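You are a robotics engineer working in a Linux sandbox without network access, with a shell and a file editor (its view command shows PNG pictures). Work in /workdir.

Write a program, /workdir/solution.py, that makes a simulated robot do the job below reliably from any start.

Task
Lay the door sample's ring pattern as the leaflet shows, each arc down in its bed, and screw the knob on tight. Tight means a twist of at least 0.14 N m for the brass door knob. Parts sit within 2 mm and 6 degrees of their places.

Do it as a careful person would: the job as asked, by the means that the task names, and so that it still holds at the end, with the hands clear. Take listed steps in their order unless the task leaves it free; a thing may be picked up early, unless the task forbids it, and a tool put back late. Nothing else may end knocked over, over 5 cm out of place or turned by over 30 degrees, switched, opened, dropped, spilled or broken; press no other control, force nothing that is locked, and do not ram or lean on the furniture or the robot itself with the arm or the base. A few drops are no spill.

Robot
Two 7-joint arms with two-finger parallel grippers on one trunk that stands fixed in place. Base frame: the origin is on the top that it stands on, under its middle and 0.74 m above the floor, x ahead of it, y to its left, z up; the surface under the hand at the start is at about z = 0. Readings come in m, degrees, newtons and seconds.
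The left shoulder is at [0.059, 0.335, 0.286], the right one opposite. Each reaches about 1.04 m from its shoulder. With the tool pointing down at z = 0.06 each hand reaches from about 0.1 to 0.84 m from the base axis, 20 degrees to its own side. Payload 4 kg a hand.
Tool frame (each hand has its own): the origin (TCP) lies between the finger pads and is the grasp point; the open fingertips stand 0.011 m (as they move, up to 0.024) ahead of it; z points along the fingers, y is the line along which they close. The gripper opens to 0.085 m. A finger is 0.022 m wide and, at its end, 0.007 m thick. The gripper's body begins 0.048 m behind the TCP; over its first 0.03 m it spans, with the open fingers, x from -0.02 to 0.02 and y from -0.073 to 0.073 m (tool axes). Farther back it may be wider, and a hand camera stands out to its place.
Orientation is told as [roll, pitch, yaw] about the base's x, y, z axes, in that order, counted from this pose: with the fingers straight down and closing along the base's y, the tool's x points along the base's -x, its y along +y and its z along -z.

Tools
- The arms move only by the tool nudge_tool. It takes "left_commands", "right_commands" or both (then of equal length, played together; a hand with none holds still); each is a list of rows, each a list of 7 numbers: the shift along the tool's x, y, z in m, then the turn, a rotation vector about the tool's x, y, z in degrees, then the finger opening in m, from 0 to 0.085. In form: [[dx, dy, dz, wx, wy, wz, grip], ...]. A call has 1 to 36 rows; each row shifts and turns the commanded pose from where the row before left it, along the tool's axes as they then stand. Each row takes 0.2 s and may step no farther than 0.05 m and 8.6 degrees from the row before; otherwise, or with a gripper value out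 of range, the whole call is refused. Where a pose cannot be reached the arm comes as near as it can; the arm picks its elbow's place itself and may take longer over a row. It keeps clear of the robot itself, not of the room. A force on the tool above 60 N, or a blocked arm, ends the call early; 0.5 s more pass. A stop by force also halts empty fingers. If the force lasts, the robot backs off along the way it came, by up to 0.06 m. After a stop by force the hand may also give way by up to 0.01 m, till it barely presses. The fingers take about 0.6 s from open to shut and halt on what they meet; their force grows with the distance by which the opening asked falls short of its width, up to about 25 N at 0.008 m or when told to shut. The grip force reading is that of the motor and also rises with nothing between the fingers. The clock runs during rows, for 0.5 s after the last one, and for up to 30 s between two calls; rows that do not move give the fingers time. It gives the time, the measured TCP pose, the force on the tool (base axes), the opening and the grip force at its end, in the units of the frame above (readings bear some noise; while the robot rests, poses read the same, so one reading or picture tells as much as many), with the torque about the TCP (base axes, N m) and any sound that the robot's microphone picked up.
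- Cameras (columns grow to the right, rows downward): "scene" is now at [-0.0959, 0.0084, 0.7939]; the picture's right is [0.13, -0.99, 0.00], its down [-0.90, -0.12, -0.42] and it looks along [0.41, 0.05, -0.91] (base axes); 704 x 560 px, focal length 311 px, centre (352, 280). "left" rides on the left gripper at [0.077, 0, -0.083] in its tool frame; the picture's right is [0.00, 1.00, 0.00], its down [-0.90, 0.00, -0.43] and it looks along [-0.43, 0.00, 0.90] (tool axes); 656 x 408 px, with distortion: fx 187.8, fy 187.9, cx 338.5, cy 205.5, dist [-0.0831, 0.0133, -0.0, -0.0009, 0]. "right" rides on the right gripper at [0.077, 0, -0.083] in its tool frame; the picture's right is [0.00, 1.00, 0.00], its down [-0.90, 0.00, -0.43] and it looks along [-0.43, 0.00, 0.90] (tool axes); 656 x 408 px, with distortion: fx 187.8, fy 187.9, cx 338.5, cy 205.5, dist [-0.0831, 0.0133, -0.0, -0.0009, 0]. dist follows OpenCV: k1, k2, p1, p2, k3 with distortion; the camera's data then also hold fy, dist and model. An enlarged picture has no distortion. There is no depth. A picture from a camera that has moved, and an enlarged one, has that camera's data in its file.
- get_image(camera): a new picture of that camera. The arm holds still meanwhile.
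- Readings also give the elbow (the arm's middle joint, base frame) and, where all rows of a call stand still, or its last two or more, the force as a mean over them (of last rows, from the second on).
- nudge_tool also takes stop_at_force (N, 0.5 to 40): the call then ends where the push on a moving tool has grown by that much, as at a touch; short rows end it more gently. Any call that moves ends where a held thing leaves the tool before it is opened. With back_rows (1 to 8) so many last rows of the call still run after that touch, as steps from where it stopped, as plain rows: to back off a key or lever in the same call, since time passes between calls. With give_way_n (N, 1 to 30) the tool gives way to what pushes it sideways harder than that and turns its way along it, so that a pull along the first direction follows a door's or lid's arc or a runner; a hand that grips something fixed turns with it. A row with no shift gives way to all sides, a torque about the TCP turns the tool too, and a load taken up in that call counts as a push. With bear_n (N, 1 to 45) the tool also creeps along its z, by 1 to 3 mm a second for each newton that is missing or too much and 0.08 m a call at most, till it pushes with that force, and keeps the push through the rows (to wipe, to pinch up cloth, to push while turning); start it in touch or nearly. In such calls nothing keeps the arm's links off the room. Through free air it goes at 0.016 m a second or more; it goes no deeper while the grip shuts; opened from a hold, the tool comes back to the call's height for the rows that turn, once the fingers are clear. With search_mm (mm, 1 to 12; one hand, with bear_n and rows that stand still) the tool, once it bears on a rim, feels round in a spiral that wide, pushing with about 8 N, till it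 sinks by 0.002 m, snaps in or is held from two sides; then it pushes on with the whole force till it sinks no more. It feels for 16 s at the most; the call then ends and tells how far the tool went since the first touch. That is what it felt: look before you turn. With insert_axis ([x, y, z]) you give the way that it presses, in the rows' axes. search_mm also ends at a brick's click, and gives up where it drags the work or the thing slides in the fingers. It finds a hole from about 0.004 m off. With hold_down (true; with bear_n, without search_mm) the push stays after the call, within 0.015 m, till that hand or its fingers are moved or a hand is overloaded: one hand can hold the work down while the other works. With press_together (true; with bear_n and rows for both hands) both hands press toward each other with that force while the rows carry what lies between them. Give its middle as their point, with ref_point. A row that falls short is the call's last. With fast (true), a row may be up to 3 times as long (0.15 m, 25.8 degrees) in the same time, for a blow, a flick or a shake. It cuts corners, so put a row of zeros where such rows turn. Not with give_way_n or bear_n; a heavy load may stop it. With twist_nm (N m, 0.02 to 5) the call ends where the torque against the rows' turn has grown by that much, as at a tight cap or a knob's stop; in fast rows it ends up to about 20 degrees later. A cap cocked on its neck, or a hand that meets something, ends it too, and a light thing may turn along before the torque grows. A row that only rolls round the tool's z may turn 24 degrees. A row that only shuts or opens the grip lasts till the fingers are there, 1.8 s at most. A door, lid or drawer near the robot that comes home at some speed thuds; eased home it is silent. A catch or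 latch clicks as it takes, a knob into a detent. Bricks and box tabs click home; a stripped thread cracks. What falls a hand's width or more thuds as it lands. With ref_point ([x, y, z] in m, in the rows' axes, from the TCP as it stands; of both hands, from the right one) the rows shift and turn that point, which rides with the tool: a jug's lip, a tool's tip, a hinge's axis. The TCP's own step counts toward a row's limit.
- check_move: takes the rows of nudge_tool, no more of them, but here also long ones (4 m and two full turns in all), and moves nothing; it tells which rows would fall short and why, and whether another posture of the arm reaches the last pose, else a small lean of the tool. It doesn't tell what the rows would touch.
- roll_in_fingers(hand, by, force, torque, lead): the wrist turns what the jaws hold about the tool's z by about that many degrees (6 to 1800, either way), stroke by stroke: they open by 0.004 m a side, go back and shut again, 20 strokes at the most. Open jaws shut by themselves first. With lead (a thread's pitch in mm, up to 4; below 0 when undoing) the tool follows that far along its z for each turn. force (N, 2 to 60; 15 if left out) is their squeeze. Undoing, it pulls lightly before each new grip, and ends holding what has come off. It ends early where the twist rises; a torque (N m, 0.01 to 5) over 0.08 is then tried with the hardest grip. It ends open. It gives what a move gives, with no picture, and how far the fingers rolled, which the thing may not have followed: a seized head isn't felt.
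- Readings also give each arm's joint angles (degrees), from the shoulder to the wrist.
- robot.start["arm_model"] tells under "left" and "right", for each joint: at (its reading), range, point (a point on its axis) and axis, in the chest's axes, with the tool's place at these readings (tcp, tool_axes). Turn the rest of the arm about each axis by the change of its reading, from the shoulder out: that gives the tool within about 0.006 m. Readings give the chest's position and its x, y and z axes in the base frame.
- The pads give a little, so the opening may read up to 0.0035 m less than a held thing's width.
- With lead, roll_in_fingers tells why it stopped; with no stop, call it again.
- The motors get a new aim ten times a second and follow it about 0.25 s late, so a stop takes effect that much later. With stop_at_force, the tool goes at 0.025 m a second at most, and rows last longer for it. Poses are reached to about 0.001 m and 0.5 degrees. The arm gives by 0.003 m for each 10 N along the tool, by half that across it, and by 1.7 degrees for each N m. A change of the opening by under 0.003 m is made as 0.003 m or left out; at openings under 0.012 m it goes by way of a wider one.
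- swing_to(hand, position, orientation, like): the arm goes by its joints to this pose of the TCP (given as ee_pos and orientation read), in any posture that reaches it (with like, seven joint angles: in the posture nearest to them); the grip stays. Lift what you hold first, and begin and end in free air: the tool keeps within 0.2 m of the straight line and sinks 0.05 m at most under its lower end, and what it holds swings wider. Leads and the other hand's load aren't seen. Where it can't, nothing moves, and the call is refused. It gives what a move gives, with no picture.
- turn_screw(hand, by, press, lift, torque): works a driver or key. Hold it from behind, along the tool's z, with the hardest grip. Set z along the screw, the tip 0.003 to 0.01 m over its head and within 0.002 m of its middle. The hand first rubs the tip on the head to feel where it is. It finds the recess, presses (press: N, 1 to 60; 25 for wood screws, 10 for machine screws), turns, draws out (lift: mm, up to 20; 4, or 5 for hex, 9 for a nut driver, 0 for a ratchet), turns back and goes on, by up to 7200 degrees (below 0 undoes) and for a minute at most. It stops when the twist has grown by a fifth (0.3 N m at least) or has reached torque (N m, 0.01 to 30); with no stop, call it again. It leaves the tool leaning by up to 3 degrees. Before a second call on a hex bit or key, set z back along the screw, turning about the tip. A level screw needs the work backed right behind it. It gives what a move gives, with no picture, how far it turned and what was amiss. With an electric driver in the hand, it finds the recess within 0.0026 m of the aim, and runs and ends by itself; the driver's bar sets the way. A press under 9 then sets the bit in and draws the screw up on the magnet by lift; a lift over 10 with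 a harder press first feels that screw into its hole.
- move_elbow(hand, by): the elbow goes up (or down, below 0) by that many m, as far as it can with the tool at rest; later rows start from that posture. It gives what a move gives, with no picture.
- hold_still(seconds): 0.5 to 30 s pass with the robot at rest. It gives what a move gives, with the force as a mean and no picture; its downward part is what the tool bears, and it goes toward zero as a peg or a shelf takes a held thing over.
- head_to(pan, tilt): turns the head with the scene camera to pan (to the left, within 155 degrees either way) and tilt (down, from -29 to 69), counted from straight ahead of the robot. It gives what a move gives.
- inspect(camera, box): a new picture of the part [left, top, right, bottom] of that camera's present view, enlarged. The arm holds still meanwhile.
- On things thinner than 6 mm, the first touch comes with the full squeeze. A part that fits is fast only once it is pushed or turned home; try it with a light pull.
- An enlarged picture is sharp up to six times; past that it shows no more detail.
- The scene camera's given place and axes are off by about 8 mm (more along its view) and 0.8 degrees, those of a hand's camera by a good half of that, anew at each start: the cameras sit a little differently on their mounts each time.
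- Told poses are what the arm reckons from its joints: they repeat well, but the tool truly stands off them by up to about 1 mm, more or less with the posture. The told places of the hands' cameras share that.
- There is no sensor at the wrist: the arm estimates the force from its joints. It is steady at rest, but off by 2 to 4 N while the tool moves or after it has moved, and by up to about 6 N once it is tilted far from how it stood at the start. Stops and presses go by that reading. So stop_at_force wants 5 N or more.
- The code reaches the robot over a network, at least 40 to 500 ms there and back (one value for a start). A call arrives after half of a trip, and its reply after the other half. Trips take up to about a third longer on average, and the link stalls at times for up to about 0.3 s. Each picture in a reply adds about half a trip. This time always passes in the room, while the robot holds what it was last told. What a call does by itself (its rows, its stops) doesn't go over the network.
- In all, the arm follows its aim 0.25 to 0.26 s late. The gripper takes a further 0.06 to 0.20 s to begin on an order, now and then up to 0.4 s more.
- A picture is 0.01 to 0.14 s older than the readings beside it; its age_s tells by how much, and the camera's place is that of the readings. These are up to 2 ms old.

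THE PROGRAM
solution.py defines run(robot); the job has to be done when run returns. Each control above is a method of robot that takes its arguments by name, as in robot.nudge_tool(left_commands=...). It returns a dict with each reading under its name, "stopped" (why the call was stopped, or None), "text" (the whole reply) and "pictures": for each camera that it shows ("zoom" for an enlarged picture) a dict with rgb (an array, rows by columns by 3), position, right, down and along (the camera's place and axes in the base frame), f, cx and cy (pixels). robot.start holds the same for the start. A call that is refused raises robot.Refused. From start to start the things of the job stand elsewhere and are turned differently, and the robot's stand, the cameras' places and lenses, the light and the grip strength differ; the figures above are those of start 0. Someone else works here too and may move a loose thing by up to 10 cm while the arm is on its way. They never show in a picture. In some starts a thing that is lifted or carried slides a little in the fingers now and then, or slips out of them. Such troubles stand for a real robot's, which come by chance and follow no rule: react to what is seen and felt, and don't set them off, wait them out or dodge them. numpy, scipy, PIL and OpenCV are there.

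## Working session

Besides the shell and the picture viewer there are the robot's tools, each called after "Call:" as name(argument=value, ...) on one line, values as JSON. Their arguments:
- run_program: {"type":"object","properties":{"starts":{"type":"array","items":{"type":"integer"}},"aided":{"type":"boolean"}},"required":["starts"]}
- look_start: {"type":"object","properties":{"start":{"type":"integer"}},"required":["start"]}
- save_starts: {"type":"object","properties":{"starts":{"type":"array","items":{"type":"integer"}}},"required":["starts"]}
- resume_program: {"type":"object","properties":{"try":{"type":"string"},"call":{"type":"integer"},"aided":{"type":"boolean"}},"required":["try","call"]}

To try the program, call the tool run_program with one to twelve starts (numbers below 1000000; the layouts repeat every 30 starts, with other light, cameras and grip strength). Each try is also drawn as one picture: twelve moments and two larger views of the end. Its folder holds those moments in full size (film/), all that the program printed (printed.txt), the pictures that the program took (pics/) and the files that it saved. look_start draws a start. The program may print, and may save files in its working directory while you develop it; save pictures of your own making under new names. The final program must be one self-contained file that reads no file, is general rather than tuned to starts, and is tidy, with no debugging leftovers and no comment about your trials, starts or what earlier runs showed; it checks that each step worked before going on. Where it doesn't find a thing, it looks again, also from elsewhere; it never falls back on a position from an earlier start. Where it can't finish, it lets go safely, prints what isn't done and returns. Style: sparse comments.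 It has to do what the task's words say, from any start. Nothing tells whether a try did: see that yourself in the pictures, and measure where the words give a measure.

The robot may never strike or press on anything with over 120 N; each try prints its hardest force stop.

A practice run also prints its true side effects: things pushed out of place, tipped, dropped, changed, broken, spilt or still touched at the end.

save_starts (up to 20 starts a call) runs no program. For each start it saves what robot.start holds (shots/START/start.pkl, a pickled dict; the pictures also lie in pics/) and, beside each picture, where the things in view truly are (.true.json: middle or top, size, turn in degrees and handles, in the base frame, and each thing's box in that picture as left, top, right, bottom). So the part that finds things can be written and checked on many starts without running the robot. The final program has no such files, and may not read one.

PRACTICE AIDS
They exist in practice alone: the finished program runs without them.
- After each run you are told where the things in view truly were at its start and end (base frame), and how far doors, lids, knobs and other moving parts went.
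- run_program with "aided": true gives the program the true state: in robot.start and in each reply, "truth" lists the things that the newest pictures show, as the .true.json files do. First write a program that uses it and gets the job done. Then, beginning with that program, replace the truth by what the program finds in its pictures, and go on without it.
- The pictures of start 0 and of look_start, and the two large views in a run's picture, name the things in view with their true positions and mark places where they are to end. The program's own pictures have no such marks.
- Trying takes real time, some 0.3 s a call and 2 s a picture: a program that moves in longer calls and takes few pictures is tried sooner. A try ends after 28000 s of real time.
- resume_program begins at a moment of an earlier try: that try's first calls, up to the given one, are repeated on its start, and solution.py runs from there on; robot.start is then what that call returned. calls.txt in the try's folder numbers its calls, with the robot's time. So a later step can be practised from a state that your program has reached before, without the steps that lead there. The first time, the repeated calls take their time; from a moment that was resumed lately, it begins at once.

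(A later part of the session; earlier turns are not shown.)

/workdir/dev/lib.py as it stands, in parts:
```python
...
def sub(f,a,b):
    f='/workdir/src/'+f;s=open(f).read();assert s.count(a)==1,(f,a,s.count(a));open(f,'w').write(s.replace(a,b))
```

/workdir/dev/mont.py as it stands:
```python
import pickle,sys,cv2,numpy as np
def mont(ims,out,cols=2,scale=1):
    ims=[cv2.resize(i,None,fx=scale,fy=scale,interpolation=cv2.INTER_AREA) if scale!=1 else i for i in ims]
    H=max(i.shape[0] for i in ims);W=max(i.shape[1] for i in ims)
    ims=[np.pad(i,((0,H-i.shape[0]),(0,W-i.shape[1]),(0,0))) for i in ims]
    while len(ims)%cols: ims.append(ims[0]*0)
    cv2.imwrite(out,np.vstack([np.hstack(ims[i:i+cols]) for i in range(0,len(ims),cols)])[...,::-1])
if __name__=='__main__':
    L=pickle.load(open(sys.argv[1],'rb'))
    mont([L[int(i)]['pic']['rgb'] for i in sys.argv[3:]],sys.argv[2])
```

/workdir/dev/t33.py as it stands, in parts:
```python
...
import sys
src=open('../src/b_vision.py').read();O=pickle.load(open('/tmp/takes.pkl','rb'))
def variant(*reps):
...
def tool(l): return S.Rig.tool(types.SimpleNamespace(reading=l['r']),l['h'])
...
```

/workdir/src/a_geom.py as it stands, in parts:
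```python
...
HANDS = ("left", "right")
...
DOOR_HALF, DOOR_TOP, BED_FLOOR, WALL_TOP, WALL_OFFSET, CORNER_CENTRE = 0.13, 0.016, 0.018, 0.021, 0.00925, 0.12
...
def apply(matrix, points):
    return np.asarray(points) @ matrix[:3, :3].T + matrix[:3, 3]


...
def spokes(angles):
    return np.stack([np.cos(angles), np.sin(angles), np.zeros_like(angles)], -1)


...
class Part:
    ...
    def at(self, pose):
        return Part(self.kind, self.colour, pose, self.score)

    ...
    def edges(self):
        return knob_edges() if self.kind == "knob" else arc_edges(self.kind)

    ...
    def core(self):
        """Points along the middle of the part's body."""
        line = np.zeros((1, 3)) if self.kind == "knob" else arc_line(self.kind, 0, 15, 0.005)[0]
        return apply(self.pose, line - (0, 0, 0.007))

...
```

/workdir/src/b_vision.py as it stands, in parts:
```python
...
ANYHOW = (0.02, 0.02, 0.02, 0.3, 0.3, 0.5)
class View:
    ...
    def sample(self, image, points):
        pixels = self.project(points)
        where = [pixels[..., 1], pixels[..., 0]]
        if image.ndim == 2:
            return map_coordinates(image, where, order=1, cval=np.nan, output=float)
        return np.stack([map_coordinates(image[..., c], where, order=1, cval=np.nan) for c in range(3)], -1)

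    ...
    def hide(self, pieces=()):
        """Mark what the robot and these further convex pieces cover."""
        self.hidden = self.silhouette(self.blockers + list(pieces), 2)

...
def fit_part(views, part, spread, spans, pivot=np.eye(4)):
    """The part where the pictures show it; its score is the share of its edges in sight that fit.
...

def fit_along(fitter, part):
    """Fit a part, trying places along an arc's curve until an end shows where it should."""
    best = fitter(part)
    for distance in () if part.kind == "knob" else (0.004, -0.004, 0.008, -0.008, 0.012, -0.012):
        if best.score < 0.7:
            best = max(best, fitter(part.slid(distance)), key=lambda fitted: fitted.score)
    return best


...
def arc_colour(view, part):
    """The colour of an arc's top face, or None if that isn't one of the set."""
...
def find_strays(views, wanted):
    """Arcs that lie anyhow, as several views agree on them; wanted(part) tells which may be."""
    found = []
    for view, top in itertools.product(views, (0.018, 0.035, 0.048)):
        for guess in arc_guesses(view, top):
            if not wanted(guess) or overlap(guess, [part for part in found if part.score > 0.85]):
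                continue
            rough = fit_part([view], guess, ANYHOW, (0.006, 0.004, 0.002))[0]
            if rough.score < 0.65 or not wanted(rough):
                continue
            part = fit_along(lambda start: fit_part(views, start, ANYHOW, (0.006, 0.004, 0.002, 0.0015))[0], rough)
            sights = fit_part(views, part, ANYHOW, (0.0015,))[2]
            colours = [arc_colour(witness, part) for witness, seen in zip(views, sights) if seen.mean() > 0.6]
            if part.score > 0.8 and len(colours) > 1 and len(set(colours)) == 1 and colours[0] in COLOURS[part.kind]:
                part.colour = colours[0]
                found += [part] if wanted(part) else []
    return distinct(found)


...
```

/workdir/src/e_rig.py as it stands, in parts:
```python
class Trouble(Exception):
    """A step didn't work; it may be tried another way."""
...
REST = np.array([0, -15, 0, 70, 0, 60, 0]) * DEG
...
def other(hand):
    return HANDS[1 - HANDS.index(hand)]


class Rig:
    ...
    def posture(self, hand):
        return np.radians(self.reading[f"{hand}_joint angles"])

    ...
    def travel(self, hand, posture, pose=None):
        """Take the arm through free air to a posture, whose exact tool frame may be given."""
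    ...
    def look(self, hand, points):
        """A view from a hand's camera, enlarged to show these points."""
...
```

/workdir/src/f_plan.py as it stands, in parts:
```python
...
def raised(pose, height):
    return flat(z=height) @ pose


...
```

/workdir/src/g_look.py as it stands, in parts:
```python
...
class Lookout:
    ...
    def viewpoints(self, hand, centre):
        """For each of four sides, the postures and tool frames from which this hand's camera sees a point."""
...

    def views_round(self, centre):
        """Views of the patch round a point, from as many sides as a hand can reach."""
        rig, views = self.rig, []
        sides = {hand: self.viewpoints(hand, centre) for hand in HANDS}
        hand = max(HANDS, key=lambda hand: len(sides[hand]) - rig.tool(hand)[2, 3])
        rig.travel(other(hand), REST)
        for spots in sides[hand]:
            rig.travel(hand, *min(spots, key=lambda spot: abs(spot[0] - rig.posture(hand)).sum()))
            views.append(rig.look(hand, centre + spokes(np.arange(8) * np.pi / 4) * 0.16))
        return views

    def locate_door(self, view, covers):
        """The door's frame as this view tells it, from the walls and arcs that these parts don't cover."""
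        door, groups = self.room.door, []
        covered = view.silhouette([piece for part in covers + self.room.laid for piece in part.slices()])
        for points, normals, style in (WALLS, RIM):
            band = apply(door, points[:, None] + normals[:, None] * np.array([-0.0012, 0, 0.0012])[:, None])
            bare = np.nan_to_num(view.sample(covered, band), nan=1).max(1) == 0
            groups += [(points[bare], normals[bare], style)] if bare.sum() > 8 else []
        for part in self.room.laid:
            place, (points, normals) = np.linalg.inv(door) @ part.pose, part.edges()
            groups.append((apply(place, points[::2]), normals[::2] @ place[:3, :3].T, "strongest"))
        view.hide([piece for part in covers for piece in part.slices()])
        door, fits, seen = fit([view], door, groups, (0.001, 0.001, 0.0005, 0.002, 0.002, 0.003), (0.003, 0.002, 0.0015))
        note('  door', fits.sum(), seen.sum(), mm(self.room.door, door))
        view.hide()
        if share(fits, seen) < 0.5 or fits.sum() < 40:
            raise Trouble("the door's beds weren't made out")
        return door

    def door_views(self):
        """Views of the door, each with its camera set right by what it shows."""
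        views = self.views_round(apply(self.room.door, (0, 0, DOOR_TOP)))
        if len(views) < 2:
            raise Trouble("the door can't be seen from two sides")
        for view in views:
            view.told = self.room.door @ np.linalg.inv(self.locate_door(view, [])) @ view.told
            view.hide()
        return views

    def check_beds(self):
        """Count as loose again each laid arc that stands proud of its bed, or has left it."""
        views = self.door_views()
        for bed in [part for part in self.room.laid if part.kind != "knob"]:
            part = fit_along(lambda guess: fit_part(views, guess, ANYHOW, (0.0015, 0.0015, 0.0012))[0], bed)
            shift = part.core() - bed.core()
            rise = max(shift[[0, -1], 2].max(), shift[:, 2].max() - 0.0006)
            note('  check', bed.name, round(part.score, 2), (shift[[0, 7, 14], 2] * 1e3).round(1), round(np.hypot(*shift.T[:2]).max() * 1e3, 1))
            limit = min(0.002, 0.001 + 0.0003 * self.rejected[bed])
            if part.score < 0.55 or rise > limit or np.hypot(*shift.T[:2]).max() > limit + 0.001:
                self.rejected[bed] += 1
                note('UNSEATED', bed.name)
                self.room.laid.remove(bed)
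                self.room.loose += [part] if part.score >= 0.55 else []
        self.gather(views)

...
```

```bash
cd /workdir/dev; python - <<'E'
from lib import *
s=open('../src/g_look.py').read()
a=s.index('    def views_round');b=s.index('    def locate_door')
s=s[:a]+'''    def views_round(self, centre, count=4):
        """Views of the patch round a point, from so many sides as far as a hand can reach them."""
        rig, views = self.rig, []
        sides = {hand: self.viewpoints(hand, centre) for hand in HANDS}
        hand = max(HANDS, key=lambda hand: len(sides[hand]) - rig.tool(hand)[2, 3])
        rig.travel(other(hand), REST)
        for spots in sides[hand][:count]:
            rig.travel(hand, *min(spots, key=lambda spot: abs(spot[0] - rig.posture(hand)).sum()))
            views.append(rig.look(hand, centre + spokes(np.arange(8) * np.pi / 4) * 0.16))
        return views

'''+s[b:]
a=s.index('    def door_views');b=s.index('            shift = part.core() - bed.core()')
s=s[:a]+'''    def door_views(self, centre=None, count=4):
        """Views of the door, each with its camera set right by what it shows."""
        views = self.views_round(apply(self.room.door, (0, 0, DOOR_TOP)) if centre is None else centre, count)
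        if len(views) < 2:
            raise Trouble("the door can't be seen from two sides")
        for view in views:
            view.told = self.room.door @ np.linalg.inv(self.locate_door(view, [])) @ view.told
            view.hide()
        return views

    def check_beds(self):
        """Count as loose again each laid arc that stands proud of its bed, or has left it."""
        views = self.door_views()
        for bed in [part for part in self.room.laid if part.kind != "knob"]:
            if len(witnesses(views, bed)) < 2:
                views += self.door_views(0.7 * bed.place + 0.3 * self.room.door[:3, 3], 3)
            part = fit_along(lambda guess: fit_part(views, guess, ANYHOW, (0.002, 0.0015, 0.0015))[0], bed.at(raised(bed.pose, 0.001)))
'''+s[b:]
open('../src/g_look.py','w').write(s)
sub('g_look.py','limit = min(0.002, 0.001 + 0.0003 * self.rejected[bed])','limit = min(0.0018, 0.0008 + 0.0003 * self.rejected[bed])')
sub('g_look.py','> limit + 0.001:','> limit + 0.0012:')
sub('b_vision.py','''            sights = fit_part(views, part, ANYHOW, (0.0015,))[2]
            colours = [arc_colour(witness, part) for witness, seen in zip(views, sights) if seen.mean() > 0.6]
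''','''            colours = [arc_colour(witness, part) for witness in witnesses(views, part)]
''')
sub('b_vision.py','''def fit_along(''','''def witnesses(views, part):
    """The views in which most of a part's place is in sight."""
    return [view for view in views if (view.sample(view.hidden, apply(part.pose, part.edges()[0])) == 0).mean() > 0.75]


def fit_along(''')
E
for r in 5 7 8; do grep -A2 "== brass knob" ../runs/019_start$r/notes.txt | head -3 | cut -c1-80; grep -n -B32 -m1 roll_in ../runs/019_start$r/calls.txt | cut -d- -f2- | awk '{printf "%s:%s:%s ",$1,$2,substr($4,1,2)}'; echo; done; cat x7.py | head -30
```

```text
== brass knob right 1.0 direct 0 1012.3 #175
width brass knob 0.032 0.0315 40.0 moved 0.0003 #177
gripped 0.92 -0.1 1.1 0.0 -0.0 0.0 0.0 #178
540:981.6:in 541:982.6:nu 542:983.0:in 543:984.5:nu 544:992.3:nu 545:993.4:nu 546:994.6:nu 547:994.8:in 548:999.2:sw 549:999.4:in 550:1002.7:sw 551:1002.9:in 552:1005.2:sw 553:1005.4:in 554:1012.3:sw 555:1012.5:in 556:1014.2:nu 557:1017.2:sw 558:1017.4:in 559:1019.0:nu 560:1019.2:in 561:1020.2:nu 562:1021.5:nu 563:1023.1:nu 564:1023.3:in 565:1024.7:nu 566:1026.9:sw 567:1029.0:sw 568:1029.2:in 569:1030.2:nu 570:1030.5:in 571:1032.2:nu 572:572:1097.7:ro 
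== brass knob left 0.6 direct 0 837.7 #132
width brass knob 0.032 0.032 35.1 moved 0.0006 #134
gripped 0.95 0.2 -0.1 0.0 -0.0 -0.0 -0.0 #135
406:805.9:in 407:807.6:nu 408:815.6:nu 409:817.3:nu 410:818.8:nu 411:819.1:in 412:823.5:sw 413:823.8:in 414:827.4:sw 415:827.7:in 416:830.3:sw 417:830.6:in 418:837.7:sw 419:838.0:in 420:842.6:sw 421:844.6:nu 422:847.7:sw 423:850.8:sw 424:851.1:in 425:853.0:nu 426:853.3:in 427:854.5:nu 428:855.9:nu 429:857.3:nu 430:857.6:in 431:859.2:nu 432:862.2:sw 433:865.1:sw 434:865.4:in 435:866.6:nu 436:866.9:in 437:868.9:nu 438:438:934.8:ro 
== brass knob right 0.0 direct 0 930.2 #144
width brass knob 0.032 0.0321 39.0 moved 0.001 #146
gripped 0.97 0.3 0.4 -0.0 -0.0 -0.0 -0.0 #147
432:896.8:sw 433:897.1:in 434:898.4:nu 435:898.7:in 436:900.6:nu 437:908.6:nu 438:909.9:nu 439:911.5:nu 440:911.9:in 441:916.4:sw 442:916.7:in 443:920.3:sw 444:920.6:in 445:922.9:sw 446:923.3:in 447:930.2:sw 448:930.6:in 449:932.7:nu 450:940.2:sw 451:940.5:in 452:942.5:nu 453:942.9:in 454:944.3:nu 455:945.7:nu 456:947.9:nu 457:948.2:in 458:949.8:nu 459:956.6:sw 460:957.0:in 461:958.3:nu 462:958.6:in 463:960.3:nu 464:464:1025.8:ro 
def run(robot):
    job=Job(Spy(robot));rig=job.rig
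    job.lookout.get_bearings();goal=knob_seat().at(job.room.door@knob_seat().pose)
    hand=job.persist(job.set_knob,goal)
    def yaw():
        rig.look(hand,surroundings(goal,.03));t=[t for t in rig.robot.zoom['truth'] if 'knob' in t['name']][0];return t['yaw'],t['foot_top_z'],t['tilt']
    for tq in (.1,.1,.1,.1,.14,.18,.22,.25,.25,.3,.35,.4,.5,.6,.8,1.0,1.3):
        st=rig.call('roll_in_fingers',hand=hand,by=1800,force=25,torque=tq,lead=1.)
        note('TQ',tq,rig.reading.get('fingers rolled'),st,rig.reading.get('sound'),yaw(),[l for l in rig.reading['text'].split('\n') if 'sound' in l or 'crack' in l])
    note(list(rig.reading))
```

```bash
cd /workdir && wc -l src/*.py dev/*.py && cat dev/build.sh && cat dev/hook.py && cat dev/x6.py && ls runs
```

```text
   259 src/a_geom.py
   278 src/b_vision.py
    73 src/c_fixtures.py
   171 src/d_motion.py
   152 src/e_rig.py
   150 src/f_plan.py
   230 src/g_look.py
   244 src/h_job.py
    10 src/z_run.py
    19 dev/cal0.py
    56 dev/cal1.py
    56 dev/cal2.py
    25 dev/e3.py
    38 dev/e4.py
    23 dev/e5.py
    17 dev/e6.py
    27 dev/hook.py
    58 dev/kin0.py
    71 dev/lib.py
     9 dev/mk_takes.py
    10 dev/mont.py
    20 dev/room.py
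    12 dev/show.py
    11 dev/t1.py
    17 dev/t10.py
    18 dev/t11.py
    11 dev/t12.py
    19 dev/t13.py
    13 dev/t14.py
    16 dev/t15.py
    21 dev/t16.py
    17 dev/t17.py
    24 dev/t18.py
     5 dev/t19.py
    15 dev/t2.py
    12 dev/t20.py
    13 dev/t21.py
    31 dev/t22.py
    16 dev/t23.py
    20 dev/t24.py
    10 dev/t25.py
    10 dev/t26.py
    15 dev/t27.py
    15 dev/t28.py
    10 dev/t29.py
    12 dev/t3.py
    12 dev/t30.py
    10 dev/t31.py
    24 dev/t32.py
    38 dev/t33.py
    13 dev/t34.py
    15 dev/t35.py
    10 dev/t4.py
    16 dev/t5.py
    24 dev/t6.py
    15 dev/t7.py
    23 dev/t8.py
     6 dev/t9.py
    30 dev/x1.py
    11 dev/x2.py
    24 dev/x3.py
    34 dev/x4.py
    41 dev/x5.py
     9 dev/x6.py
    10 dev/x7.py
  2724 total
cd /workdir; cat src/[a-h]_*.py dev/hook.py dev/${1:-x6}.py > solution.py; python -c "import ast;ast.parse(open('solution.py').read())"


import pickle as _pickle
LOG=[]
class Spy:
    def __init__(s,robot): s.robot=robot;s.start=robot.start;s.Refused=robot.Refused;s.last=robot.start;s.zoom=None
    def __getattr__(s,n):
        def f(**k):
            r=getattr(s.robot,n)(**k)
            if n=='inspect': s.zoom=r
            elif n!='check_move': s.last=r
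            return r
        return f
_picture=Rig.picture
def _pic(rig,camera,box,distance=1.0):
    v=_picture(rig,camera,box,distance);z=dict(rig.robot.zoom['pictures']['zoom'])
    z['rgb']=cv2.imencode('.png',z['rgb'])[1]
    import inspect as _i
    LOG.append(dict(h=camera,dist=distance,pic=z,mount=v.mount,blockers=[np.float32(b) for b in v.blockers],tag='/'.join(f.function for f in _i.stack(0)[1:5]),truth=rig.robot.zoom.get('truth'),
      r={k:x for k,x in rig.reading.items() if k not in('pictures','truth','text','arm_model')},door=rig.room.door,leaflet=rig.room.leaflet,
      held=[(p.kind,p.colour,p.pose) for p in [rig.held.get(camera)] if p],laid=[(p.kind,p.colour,p.pose) for p in rig.room.laid],loose=[(p.kind,p.colour,p.pose) for p in rig.room.loose]))
    return v
Rig.picture=_pic
def save(**k): _pickle.dump(dict(log=LOG,**k),open('log.pkl','wb'))
def mm(a,b): return ' '.join('%.1f'%x for x in between(a,b)*np.r_[[1e3]*3,[1/DEG]*3])
NOTES=open('notes.txt','w')
def note(*a): print(*a,'#%d'%len(LOG),file=NOTES,flush=True)
def run(robot):
    import traceback
    job=Job(Spy(robot))
    try: job.work()
    except Trouble as trouble: print(f"Stopped: {trouble}. Not done: {', '.join(job.undone())}.")
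    except Exception: print(traceback.format_exc()[-700:])
    try: job.stand_down()
    except Exception: print(traceback.format_exc()[-400:])
    save(door=job.room.door,mounts=job.rig.mounts,leaflet=job.room.leaflet)
002_start1
003_start0
004_start0
005_start0
006_start0
007_start0
008_start32
008_start35
009_start36
009_start43
009_start44
009_start45
010_start32
011_start60
011_start66
011_start74
011_start77
012_start0
013_start0
014_start0
014_start1
014_start2
015_start0
015_start3
016_start1
016_start2
017_start4
018_start5
018_start6
019_start5
019_start7
019_start8
019_start9
```

```bash
cd /workdir && cat src/a_geom.py src/b_vision.py
```

```text
"""Lay the door sample's arcs in their beds in the leaflet's order, then screw the knob on."""
import itertools
from collections import Counter
from contextlib import suppress
from dataclasses import dataclass

import cv2
import numpy as np
from scipy.ndimage import map_coordinates
from scipy.optimize import least_squares
from scipy.spatial.transform import Rotation

DEG = np.pi / 180
HANDS = ("left", "right")
DOWN = np.diag([-1.0, 1.0, -1.0, 1.0])

# A part's frame lies on its top face; an arc's at mid length, with x towards its convex side.
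ARCS = {"inner": (0.0335, 90), "middle": (0.0665, 45), "outer": (0.0995, 45), "corner": (0.0295, 45)}
ARC_WIDTH, ARC_HEIGHT, END_GAP = 0.015, 0.014, 0.00175
KNOB_PROFILE = ((0.0, 0.013), (0.003, 0.016), (0.013, 0.016), (0.018, 0.0085), (0.031, 0.0085), (0.033, 0.011), (0.037, 0.011))
KNOB_HEIGHT, KNOB_WIDTH = 0.037, 0.032

# The door's frame lies on the table under the stud, with x away from the name plate.
DOOR_HALF, DOOR_TOP, BED_FLOOR, WALL_TOP, WALL_OFFSET, CORNER_CENTRE = 0.13, 0.016, 0.018, 0.021, 0.00925, 0.12
TABLE_HALF, TABLE_BACK = 0.63, 0.415

# The leaflet's frame lies on the table in the middle of its foot, with x towards its back.
LEAFLET_HALF, LEAFLET_TOP, LEAFLET_LEAN, LEAFLET_DEPTH = 0.21, 0.265, 0.505, 0.195

# The leaflet's steps: the kind of arc, and each bed's bearing from the stud with its colour.
STEPS = (
    ("inner", {180: "teal", 0: "cream"}),
    ("middle", {45: "gold", -45: "cream", -135: "gold", 135: "cream"}),
    ("outer", {45: "teal", -45: "gold", -135: "teal", 135: "gold"}),
    ("corner", {45: "cream", -45: "cream", -135: "cream", 135: "cream"}),
)
COLOURS = {kind: set(colours.values()) for kind, colours in STEPS}


def frame(position=(0, 0, 0), turn=(0, 0, 0)):
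    matrix = np.eye(4)
    matrix[:3, :3] = Rotation.from_rotvec(turn).as_matrix()
    matrix[:3, 3] = position
    return matrix


def flat(x=0.0, y=0.0, z=0.0, yaw=0.0):
    return frame((x, y, z), (0, 0, yaw))


def between(start, end):
    """Shift and rotation vector that lead from one frame to another, in the first one's axes."""
    step = np.linalg.inv(start) @ end
    return np.r_[step[:3, 3], Rotation.from_matrix(step[:3, :3]).as_rotvec()]


def apply(matrix, points):
    return np.asarray(points) @ matrix[:3, :3].T + matrix[:3, 3]


def local(matrix, points):
    return (np.asarray(points) - matrix[:3, 3]) @ matrix[:3, :3]


def yaw_of(matrix):
    return np.arctan2(matrix[1, 0], matrix[0, 0])


def tilt_of(matrix):
    return np.arccos(min(1.0, abs(matrix[2, 2])))


def spokes(angles):
    return np.stack([np.cos(angles), np.sin(angles), np.zeros_like(angles)], -1)


def arc_line(kind, offset, count, trim=END_GAP):
    """Points along an arc, offset from its centre line, and their radial directions."""
    radius, half = ARCS[kind]
    reach = half * DEG - np.arcsin(trim / (radius + offset))
    radial = spokes(np.linspace(-reach, reach, count))
    return radial * (radius + offset) - (radius, 0, 0), radial


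ARC_SIDES = (slice(0, 40), slice(40, 52), slice(52, 92), slice(92, 104))
ARC_ENDS = np.r_[ARC_SIDES[1], ARC_SIDES[3]]


def arc_edges(kind, offsets=(-0.0074, 0.0069), gap=0.002, clear=0.0015):
    """Points round an arc and their outward normals; by default where its top face's rounded rim shows."""
    radius, half = ARCS[kind]
    points, normals = [], []
    for side, offset in zip((-1, 1), offsets):
        line, radial = arc_line(kind, offset, 40, gap + clear)
        along, across = spokes(side * DEG * np.array([half, half + 90.0]))
        end = (radius + np.linspace(offsets[0] + clear, offsets[1] - clear, 12)[:, None]) * along - gap * across - (radius, 0, 0)
        points += [line, end]
        normals += [side * radial, np.tile(across, (12, 1))]
    return np.vstack(points), np.vstack(normals)


def outside(gaps):
    """Distance from a solid, given the distances from its pairs of faces."""
    return np.linalg.norm(np.maximum(gaps, 0), axis=-1) + np.minimum(gaps.max(-1), 0)


def box_distance(points, low, high):
    return outside(np.maximum(np.subtract(low, points), np.subtract(points, high)))


def rod_distance(points, start, end, radius):
    along = np.clip((points - start) @ (end - start) / ((end - start) @ (end - start)), 0, 1)
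    return np.linalg.norm(points - start - along[..., None] * (end - start), axis=-1) - radius


@dataclass(eq=False)
class Part:
    kind: str
    colour: str
    pose: np.ndarray
    score: float = 1.0

    @property
    def place(self):
        return self.pose[:3, 3]

    @property
    def height(self):
        return KNOB_HEIGHT if self.kind == "knob" else ARC_HEIGHT

    @property
    def length(self):
        return KNOB_WIDTH if self.kind == "knob" else 2 * ARCS[self.kind][0] * ARCS[self.kind][1] * DEG

    @property
    def name(self):
        return "brass knob" if self.kind == "knob" else f"{self.colour} {self.kind} arc"

    @property
    def on_table(self):
        return abs(self.place[2] - self.height) < 0.002 and self.pose[2, 2] > np.cos(2 * DEG)

    def at(self, pose):
        return Part(self.kind, self.colour, pose, self.score)

    def slid(self, distance):
        """An arc moved along its own curve."""
        radius = ARCS[self.kind][0]
        return self.at(self.pose @ flat(-radius, yaw=distance / radius) @ flat(radius))

    def slices(self):
        """Convex pieces of the part's body, as points in the base frame."""
        if self.kind == "knob":
            circle = spokes(np.linspace(0, 2 * np.pi, 24, endpoint=False))
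            ribs = [circle * radius - (0, 0, depth) for depth, radius in KNOB_PROFILE]
        else:
            sides = [arc_line(self.kind, side * ARC_WIDTH / 2, 13)[0] for side in (-1, 1)]
            ribs = np.stack(sides + [side - (0, 0, ARC_HEIGHT) for side in sides], 1)
        return [apply(self.pose, np.vstack(pair)) for pair in zip(ribs[:-1], ribs[1:])]

    def edges(self):
        return knob_edges() if self.kind == "knob" else arc_edges(self.kind)

    def points(self):
        return np.vstack(self.slices())

    def core(self):
        """Points along the middle of the part's body."""
        line = np.zeros((1, 3)) if self.kind == "knob" else arc_line(self.kind, 0, 15, 0.005)[0]
        return apply(self.pose, line - (0, 0, 0.007))

    def distance(self, points):
        x, y, z = local(self.pose, points).T
        upright = abs(z + self.height / 2) - self.height / 2
        if self.kind == "knob":
            return outside(np.c_[np.hypot(x, y) - KNOB_WIDTH / 2, upright])
        radius, half = ARCS[self.kind]
        beyond = (abs(np.arctan2(y, x + radius)) - half * DEG) * radius + END_GAP
        return outside(np.c_[abs(np.hypot(x + radius, y) - radius) - ARC_WIDTH / 2, beyond, upright])


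def beds():
    """Every arc as it lies in its bed, in the door's frame, grouped by the leaflet's steps."""
    steps = []
    for kind, colours in STEPS:
        radius = ARCS[kind][0]
        seat = flat(radius, 0, BED_FLOOR + ARC_HEIGHT)
        if kind == "corner":
            seat = flat(CORNER_CENTRE * np.sqrt(2), yaw=np.pi) @ seat
        steps.append([Part(kind, colour, flat(yaw=bearing * DEG) @ seat) for bearing, colour in colours.items()])
    return steps


def knob_seat():
    return Part("knob", "brass", flat(z=BED_FLOOR + KNOB_HEIGHT))


def departure(part, moved):
    """How far a part has moved, at the most."""
    return np.linalg.norm(moved.core() - part.core(), axis=1).max()


def overlap(part, others):
    return any(part.distance(other.core()).min() < 0 for other in others)


def door_walls():
    """Points along the tops of the beds' walls and their normals, in the door's frame."""
    points, normals = [], []
    for bed in itertools.chain(*beds()):
        line, normal = arc_edges(bed.kind, (-WALL_OFFSET, WALL_OFFSET), 0.0, 0.004)
        points.append(apply(bed.pose, line[::2] + (0, 0, WALL_TOP - bed.place[2])))
        normals.append(normal[::2] @ bed.pose[:3, :3].T)
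    return np.vstack(points), np.vstack(normals)


def door_rim():
    """Points along the door's upper edge and their normals."""
    side = np.c_[np.full(60, DOOR_HALF), np.linspace(-0.97, 0.97, 60) * DOOR_HALF, np.full(60, DOOR_TOP)]
    turns = [flat(yaw=quarter * np.pi / 2) for quarter in range(4)]
    return np.vstack([apply(turn, side) for turn in turns]), np.repeat([turn[:3, 0] for turn in turns], 60, axis=0)


def knob_edges():
    """The rims of the knob's top and of its head, with their outward normals."""
    circle = spokes(np.linspace(0, 2 * np.pi, 48, endpoint=False))
    return np.vstack([circle * radius - (0, 0, depth) for depth, radius in KNOB_PROFILE[:2]]), np.vstack([circle, circle])


def leaflet_edges():
    """Points along the leaflet's foot and sides, with their outward normals."""
    up, across = np.array([LEAFLET_LEAN, 0, 1]), np.array([0, 1.0, 0])
    foot = np.linspace(-0.97, 0.97, 80)[:, None] * LEAFLET_HALF * across
    side = np.linspace(0.005, 0.15, 25)[:, None] * up
    points = np.vstack([foot, side + LEAFLET_HALF * across, side - LEAFLET_HALF * across]) + 0.001 * up
    return points, np.repeat([-up / np.linalg.norm(up), across, -across], [80, 25, 25], axis=0)


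def leaflet_corners():
    top = LEAFLET_TOP * LEAFLET_LEAN
    return np.array([(x, y, z) for y in (-LEAFLET_HALF, LEAFLET_HALF) for x, z in ((0, 0), (top, LEAFLET_TOP), (LEAFLET_DEPTH, 0))])


def fingertip(opening):
    """How far the fingertips stand ahead of the TCP."""
    return 0.0238 - 0.0128 * ((opening - 0.008) / 0.077) ** 2


def finger_ribs(opening):
    """Corners of both fingers' cross-sections from the tip to the palm, in the tool's frame."""
    half, tip = opening / 2, fingertip(opening)
    sections = ((tip, 0.011, half, half + 0.007), (tip - 0.010, 0.011, half, half + 0.0135), (tip - 0.037, 0.011, half, half + 0.0135),
                (tip - 0.050, 0.020, half / 2, half + 0.024), (-0.073, 0.020, 0, 0.062 + half / 4))
    return np.array([[[(x, side * y, z) for x in (-depth, depth) for y in (inner, outer)]
                      for z, depth, inner, outer in sections] for side in (-1, 1)])


WALLS, RIM = (*door_walls(), "wall"), (*door_rim(), "first")
INVENTORY = Counter(part.name for part in itertools.chain(*beds(), [knob_seat()]))


FINEST_PIXEL = 0.00025
NUDGES = [frame(step[:3], step[3:]) for step in np.eye(6) * 1e-5]
ON_TABLE = (0.02, 0.02, 1e-4, 1e-4, 1e-4, 0.5)
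ANYHOW = (0.02, 0.02, 0.02, 0.3, 0.3, 0.5)


class View:
    """A picture without distortion; mount corrects the camera's told place."""

    def __init__(self, camera, picture, mount, distance=1.0):
        self.camera, self.mount = camera, mount
        self.told = camera_frame(picture)
        scale = min(1.0, distance / picture["f"] / FINEST_PIXEL)
        self.focal = picture["f"] * scale
        self.centre = np.array([picture["cx"], picture["cy"]]) * scale - 0.5
        rgb = cv2.resize(np.asarray(picture["rgb"], np.float32), None, fx=scale, fy=scale, interpolation=cv2.INTER_AREA)
        self.log = np.log(cv2.GaussianBlur(rgb, (0, 0), 0.8) + 12)
        red, green, blue = np.moveaxis(self.log, 2, 0)
        self.warm, self.green, self.light = red - blue, 2 * green - red - blue, (red + green) / 2
        self.hidden, self.blockers = np.zeros(self.warm.shape, np.uint8), []

    @property
    def pose(self):
        return self.told @ self.mount

    def project(self, points):
        rays = local(self.pose, points)
        return rays[..., :2] / np.maximum(rays[..., 2:], 1e-3) * self.focal + self.centre

    def ground(self, pixels, height):
        pose = self.pose
        rays = np.c_[(pixels - self.centre) / self.focal, np.ones(len(pixels))] @ pose[:3, :3].T
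        return pose[:3, 3] + rays * (height - pose[2, 3]) / np.minimum(rays[:, 2:], -1e-3)

    def sample(self, image, points):
        pixels = self.project(points)
        where = [pixels[..., 1], pixels[..., 0]]
        if image.ndim == 2:
            return map_coordinates(image, where, order=1, cval=np.nan, output=float)
        return np.stack([map_coordinates(image[..., c], where, order=1, cval=np.nan) for c in range(3)], -1)

    def silhouette(self, pieces, grow=0):
        mask = np.zeros_like(self.hidden)
        for piece in pieces:
            piece = piece[local(self.pose, piece)[:, 2] > 0.005]
            if len(piece) < 3:
                continue
            hull = cv2.convexHull(np.clip(self.project(piece) * 8, -1e5, 1e5).round().astype(np.int32))
            cv2.fillConvexPoly(mask, hull, 1, shift=3)
        return cv2.dilate(mask, np.ones((2 * grow + 1,) * 2, np.uint8))

    def hide(self, pieces=()):
        """Mark what the robot and these further convex pieces cover."""
        self.hidden = self.silhouette(self.blockers + list(pieces), 2)

    def pixel_size(self, point):
        return max(0.03, local(self.pose, point)[2]) / self.focal


def camera_frame(picture):
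    axes = np.array([picture["right"], picture["down"], picture["along"]]).T
    return frame(picture["position"], Rotation.from_matrix(axes).as_rotvec())


def find_edges(view, points, normals, span, style):
    """Search along each normal; gives the pixels found, their normals and which of them count.

    style is "first" (the innermost edge), "strongest" or "wall" (the middle of a bright band).
    """
    size = view.pixel_size(points.mean(0))
    step = 0.4 * size
    flank = max(2, round(0.0011 / step)) if style == "wall" else 0
    half = int(max(span, 1.5 * size) / step) + flank + 1
    lines = points[:, None] + np.arange(-half, half + 1)[None, :, None] * step * normals[:, None]
    pixels = view.project(lines)
    tangent = view.project(points + step * np.cross(normals, np.linalg.svd(normals[::3])[2][2])) - pixels[:, half]
    across = tangent[:, ::-1] * (1, -1) / np.maximum(np.linalg.norm(tangent, axis=1, keepdims=True), 1e-9)
    pitch = np.maximum(np.abs(((pixels[:, half + 1] - pixels[:, half]) * across).sum(1)), 0.05)[:, None]
    if style == "wall":
        slope = np.gradient(view.sample(view.light, lines), axis=1) / pitch
        strength = np.pad((slope[:, :-2 * flank] - slope[:, 2 * flank:]) / 2, ((0, 0), (flank, flank)), "edge")
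    else:
        shades = np.exp(view.sample(view.log, lines))
        strength = np.sqrt((np.gradient(shades / shades.mean(1, keepdims=True), axis=1) ** 2).mean(2)) / pitch
    seen = np.isfinite(strength).all(1) & (np.nan_to_num(view.sample(view.hidden, lines), nan=1).max(1) == 0)
    strength = np.nan_to_num(strength)
    before, middle, after = strength[:, :-2], strength[:, 1:-1], strength[:, 2:]
    floor = np.maximum(0.025, 0.3 * strength.max(1, keepdims=True))
    peaks = (middle > before) & (middle >= after) & (middle > floor)
    index = (peaks if style == "first" else peaks * middle).argmax(1)
    rows = np.arange(len(points))
    low, top, high = before[rows, index], middle[rows, index], after[rows, index]
    part = np.clip((high - low) / np.maximum(4 * top - 2 * low - 2 * high, 1e-9), -0.5, 0.5)[:, None]
    found = pixels[rows, index + 1] + part * (pixels[rows, index + 2] - pixels[rows, index]) / 2
    return found, across, seen & peaks.any(1), seen


def fit(views, guess, groups, spread, spans):
    """Move a frame until its model edges lie on the pictures'; spread is how far it may go, axis by axis.

    groups are (points, normals, style). Gives the frame and, view by view, which points fit and which are in sight.
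    """
    points = np.vstack([group[0] for group in groups])
    pose, spread = guess, np.asarray(spread, float)

    def project(place):
        return np.vstack([view.project(apply(place, points)) for view in views])

    for span in spans:
        size = np.mean([view.pixel_size(apply(pose, points.mean(0))) for view in views])
        searches = [find_edges(view, apply(pose, line), normals @ pose[:3, :3].T, span, style)
                    for view in views for line, normals, style in groups]
        found, across, good, seen = (np.concatenate(column) for column in zip(*searches))
        width = max(0.7, 0.0007 / size, span / size / 4)
        for _ in range(4):
            here = project(pose)
            miss = ((found - here) * across).sum(1)
            slopes = np.stack([((project(pose @ nudge) - here) * across).sum(1) / 1e-5 for nudge in NUDGES], 1)
            weight = good / (1 + (miss / width) ** 2) ** 2 / 2.0
            change = np.linalg.solve((slopes.T * weight) @ slopes + np.diag(spread ** -2),
                                     (slopes.T * weight) @ miss - between(guess, pose) / spread ** 2)
            pose = pose @ frame(change[:3], change[3:])
    fits = good & (np.abs(miss) < max(1.0, 0.0007 / size))
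    return pose, fits.reshape(len(views), -1), seen.reshape(len(views), -1)


def share(fits, seen):
    return fits.sum() / max(1, seen.sum())


def fit_part(views, part, spread, spans, pivot=np.eye(4)):
    """The part where the pictures show it; its score is the share of its edges in sight that fit.

    The spread is told in the axes of pivot, a frame in the part's.
    """
    points, normals = part.edges()
    edges = (local(pivot, points), normals @ pivot[:3, :3], "strongest" if part.kind == "knob" else "first")
    pose, fits, seen = fit(views, part.pose @ pivot, [edges], spread, spans)
    score = share(fits, seen) * (fits.sum() > 12)
    if part.kind != "knob":
        score = min(score, 0.3 + share(fits[:, ARC_ENDS], seen[:, ARC_ENDS]))
    return Part(part.kind, part.colour, pose @ np.linalg.inv(pivot), score), fits, seen


def witnesses(views, part):
    """The views in which most of a part's place is in sight."""
    return [view for view in views if (view.sample(view.hidden, apply(part.pose, part.edges()[0])) == 0).mean() > 0.75]


def fit_along(fitter, part):
    """Fit a part, trying places along an arc's curve until an end shows where it should."""
    best = fitter(part)
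    for distance in () if part.kind == "knob" else (0.004, -0.004, 0.008, -0.008, 0.012, -0.012):
        if best.score < 0.7:
            best = max(best, fitter(part.slid(distance)), key=lambda fitted: fitted.score)
    return best


def fit_held(view, part, tool, sink):
    """A part between flat pads: an arc can slide along itself, and sink or pitch by about so much, but little else."""
    if part.kind == "knob":
        return fit_part([view], part, (0.001, 0.001, sink, sink * 20, sink * 20, 1e-4), (0.004, 0.002, 0.0012))[0]
    radius = ARCS[part.kind][0]

    def fitter(guess):
        x, y, _ = local(guess.pose, tool[:3, 3])
        spread, pivot = (0.0005, 0.0004, sink, sink * 20, 1e-4, 0.001 / radius), flat(-radius, yaw=np.arctan2(y, x + radius))
        return fit_part([view], guess, spread, (0.003, 0.002, 0.0015, 0.0012), pivot)[0]

    return fit_along(fitter, part)


def arc_colour(view, part):
    """The colour of an arc's top face, or None if that isn't one of the set."""
    face = apply(part.pose, np.vstack([arc_line(part.kind, offset, 25, 0.005)[0] for offset in (-0.003, 0, 0.003)]))
    face = face[view.sample(view.hidden, face) == 0]
    if len(face) < 9:
        return None
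    warm, green = np.median(view.sample(view.warm, face)), np.median(view.sample(view.green, face))
    if warm < 0 and green > 0.17:
        return "teal"
    if warm > 0.1 and green > 0.17 and green + warm / 4 > 0.26:
        return "gold"
    return "cream" if -0.1 < warm < 0.45 and -0.05 < green < 0.2 else None


def arc_guesses(view, top):
    """Smooth patches of the picture that have about the shape of an arc's top face at this height."""
    slope = np.sqrt((cv2.Sobel(view.log, -1, 1, 0) ** 2 + cv2.Sobel(view.log, -1, 0, 1) ** 2).mean(2)) / 8
    models = {kind: arc_line(kind, 0, 60)[0] for kind in ARCS}
    for limit in (0.02, 0.035, 0.055, 0.085):
        smooth = ((slope < limit) & (view.hidden == 0)).astype(np.uint8)
        _, labels, stats, _ = cv2.connectedComponentsWithStats(smooth, connectivity=4)
        for label in 1 + np.flatnonzero((stats[1:, 4] > 15) & (stats[1:, 4] < 60000)):
            left, upper, width, height, area = stats[label]
            pixels = np.argwhere(labels[upper:upper + height, left:left + width] == label)[::1 + area // 600, ::-1]
            patch = view.ground(pixels + (left, upper), top)
            weights = local(view.pose, patch)[:, 2] ** 3
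            if weights.min() <= 0:
                continue
            middle = np.average(patch, 0, weights)
            variances, axes = np.linalg.eigh(np.cov(patch[:, :2].T, aweights=weights))
            across, along = ((patch - middle)[:, :2] @ axes).T
            outward = axes[:, 0] * (-1 if (across * along ** 2) @ weights > 0 else 1)
            for kind, line in models.items():
                if not 0.7 < np.sqrt(variances[1]) / line[:, 1].std() < 1.3:
                    continue
                pose = flat(*middle, np.arctan2(outward[1], outward[0])) @ frame(-line.mean(0))
                radius = ARCS[kind][0]
                offset = np.linalg.norm(local(pose, patch) + (radius, 0, 0), axis=1) - radius
                if np.sqrt((offset ** 2).mean()) < 0.0058:
                    yield Part(kind, None, pose)


def find_arcs(view, wanted):
    """Arcs that a picture shows whole and flat on the table, at places for which wanted(point) holds."""
    found = []
    for guess in arc_guesses(view, ARC_HEIGHT):
        if not wanted(guess.place) or view.pixel_size(guess.place) > 0.002:
            continue
        if any(part.score > 0.9 and part.distance(guess.place[None])[0] < 0.002 and part.length >= guess.length for part in found):
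            continue
        part, fits, seen = fit_part([view], guess, ON_TABLE, (0.006, 0.004, 0.002))
        sides = [fits[:, side].mean() for side in ARC_SIDES]
        if part.score > 0.78 and min(sides) > 0.4:
            part.colour = arc_colour(view, part)
            found += [part] if part.colour in COLOURS[part.kind] else []
    return distinct(found)


def find_strays(views, wanted):
    """Arcs that lie anyhow, as several views agree on them; wanted(part) tells which may be."""
    found = []
    for view, top in itertools.product(views, (0.018, 0.035, 0.048)):
        for guess in arc_guesses(view, top):
            if not wanted(guess) or overlap(guess, [part for part in found if part.score > 0.85]):
                continue
            rough = fit_part([view], guess, ANYHOW, (0.006, 0.004, 0.002))[0]
            if rough.score < 0.65 or not wanted(rough):
                continue
            part = fit_along(lambda start: fit_part(views, start, ANYHOW, (0.006, 0.004, 0.002, 0.0015))[0], rough)
            colours = [arc_colour(witness, part) for witness in witnesses(views, part)]
            if part.score > 0.8 and len(colours) > 1 and len(set(colours)) == 1 and colours[0] in COLOURS[part.kind]:
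                part.colour = colours[0]
                found += [part] if wanted(part) else []
    return distinct(found)


def distinct(parts):
    """The parts without those that overlap a better one."""
    kept = []
    for part in sorted(parts, key=lambda part: -part.score - part.length):
        if not overlap(part, kept):
            kept.append(part)
    return kept


def find_knobs(view, wanted):
    """Brass blobs with the outline of a standing knob."""
    brass = (view.green > 0.15) & (view.warm > 0.15) & (view.hidden == 0)
    count, labels, stats, middles = cv2.connectedComponentsWithStats(cv2.morphologyEx(brass.astype(np.uint8), cv2.MORPH_OPEN, np.ones((3, 3))))
    found = []
    for label in range(1, count):
        place = view.ground(middles[label:label + 1], 0.024)[0]
        if not wanted(place) or not 0.0004 < stats[label, 4] * view.pixel_size(place) ** 2 < 0.003:
            continue
        knob = Part("knob", "brass", flat(*place[:2], KNOB_HEIGHT))
        shape = view.silhouette(knob.slices()) > 0
        if not shape.any():
            continue
        knob.pose[:2, 3] += (place - view.ground(np.argwhere(shape)[:, ::-1].mean(0)[None], 0.024)[0])[:2]
        shape, blob = view.silhouette(knob.slices()) > 0, labels == label
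        if (shape & blob).sum() > 0.5 * (shape | blob).sum():
            knob = fit_part([view], knob, ON_TABLE, (0.005, 0.003, 0.0012))[0]
            found += [knob] if knob.score > 0.65 else []
    return found
```

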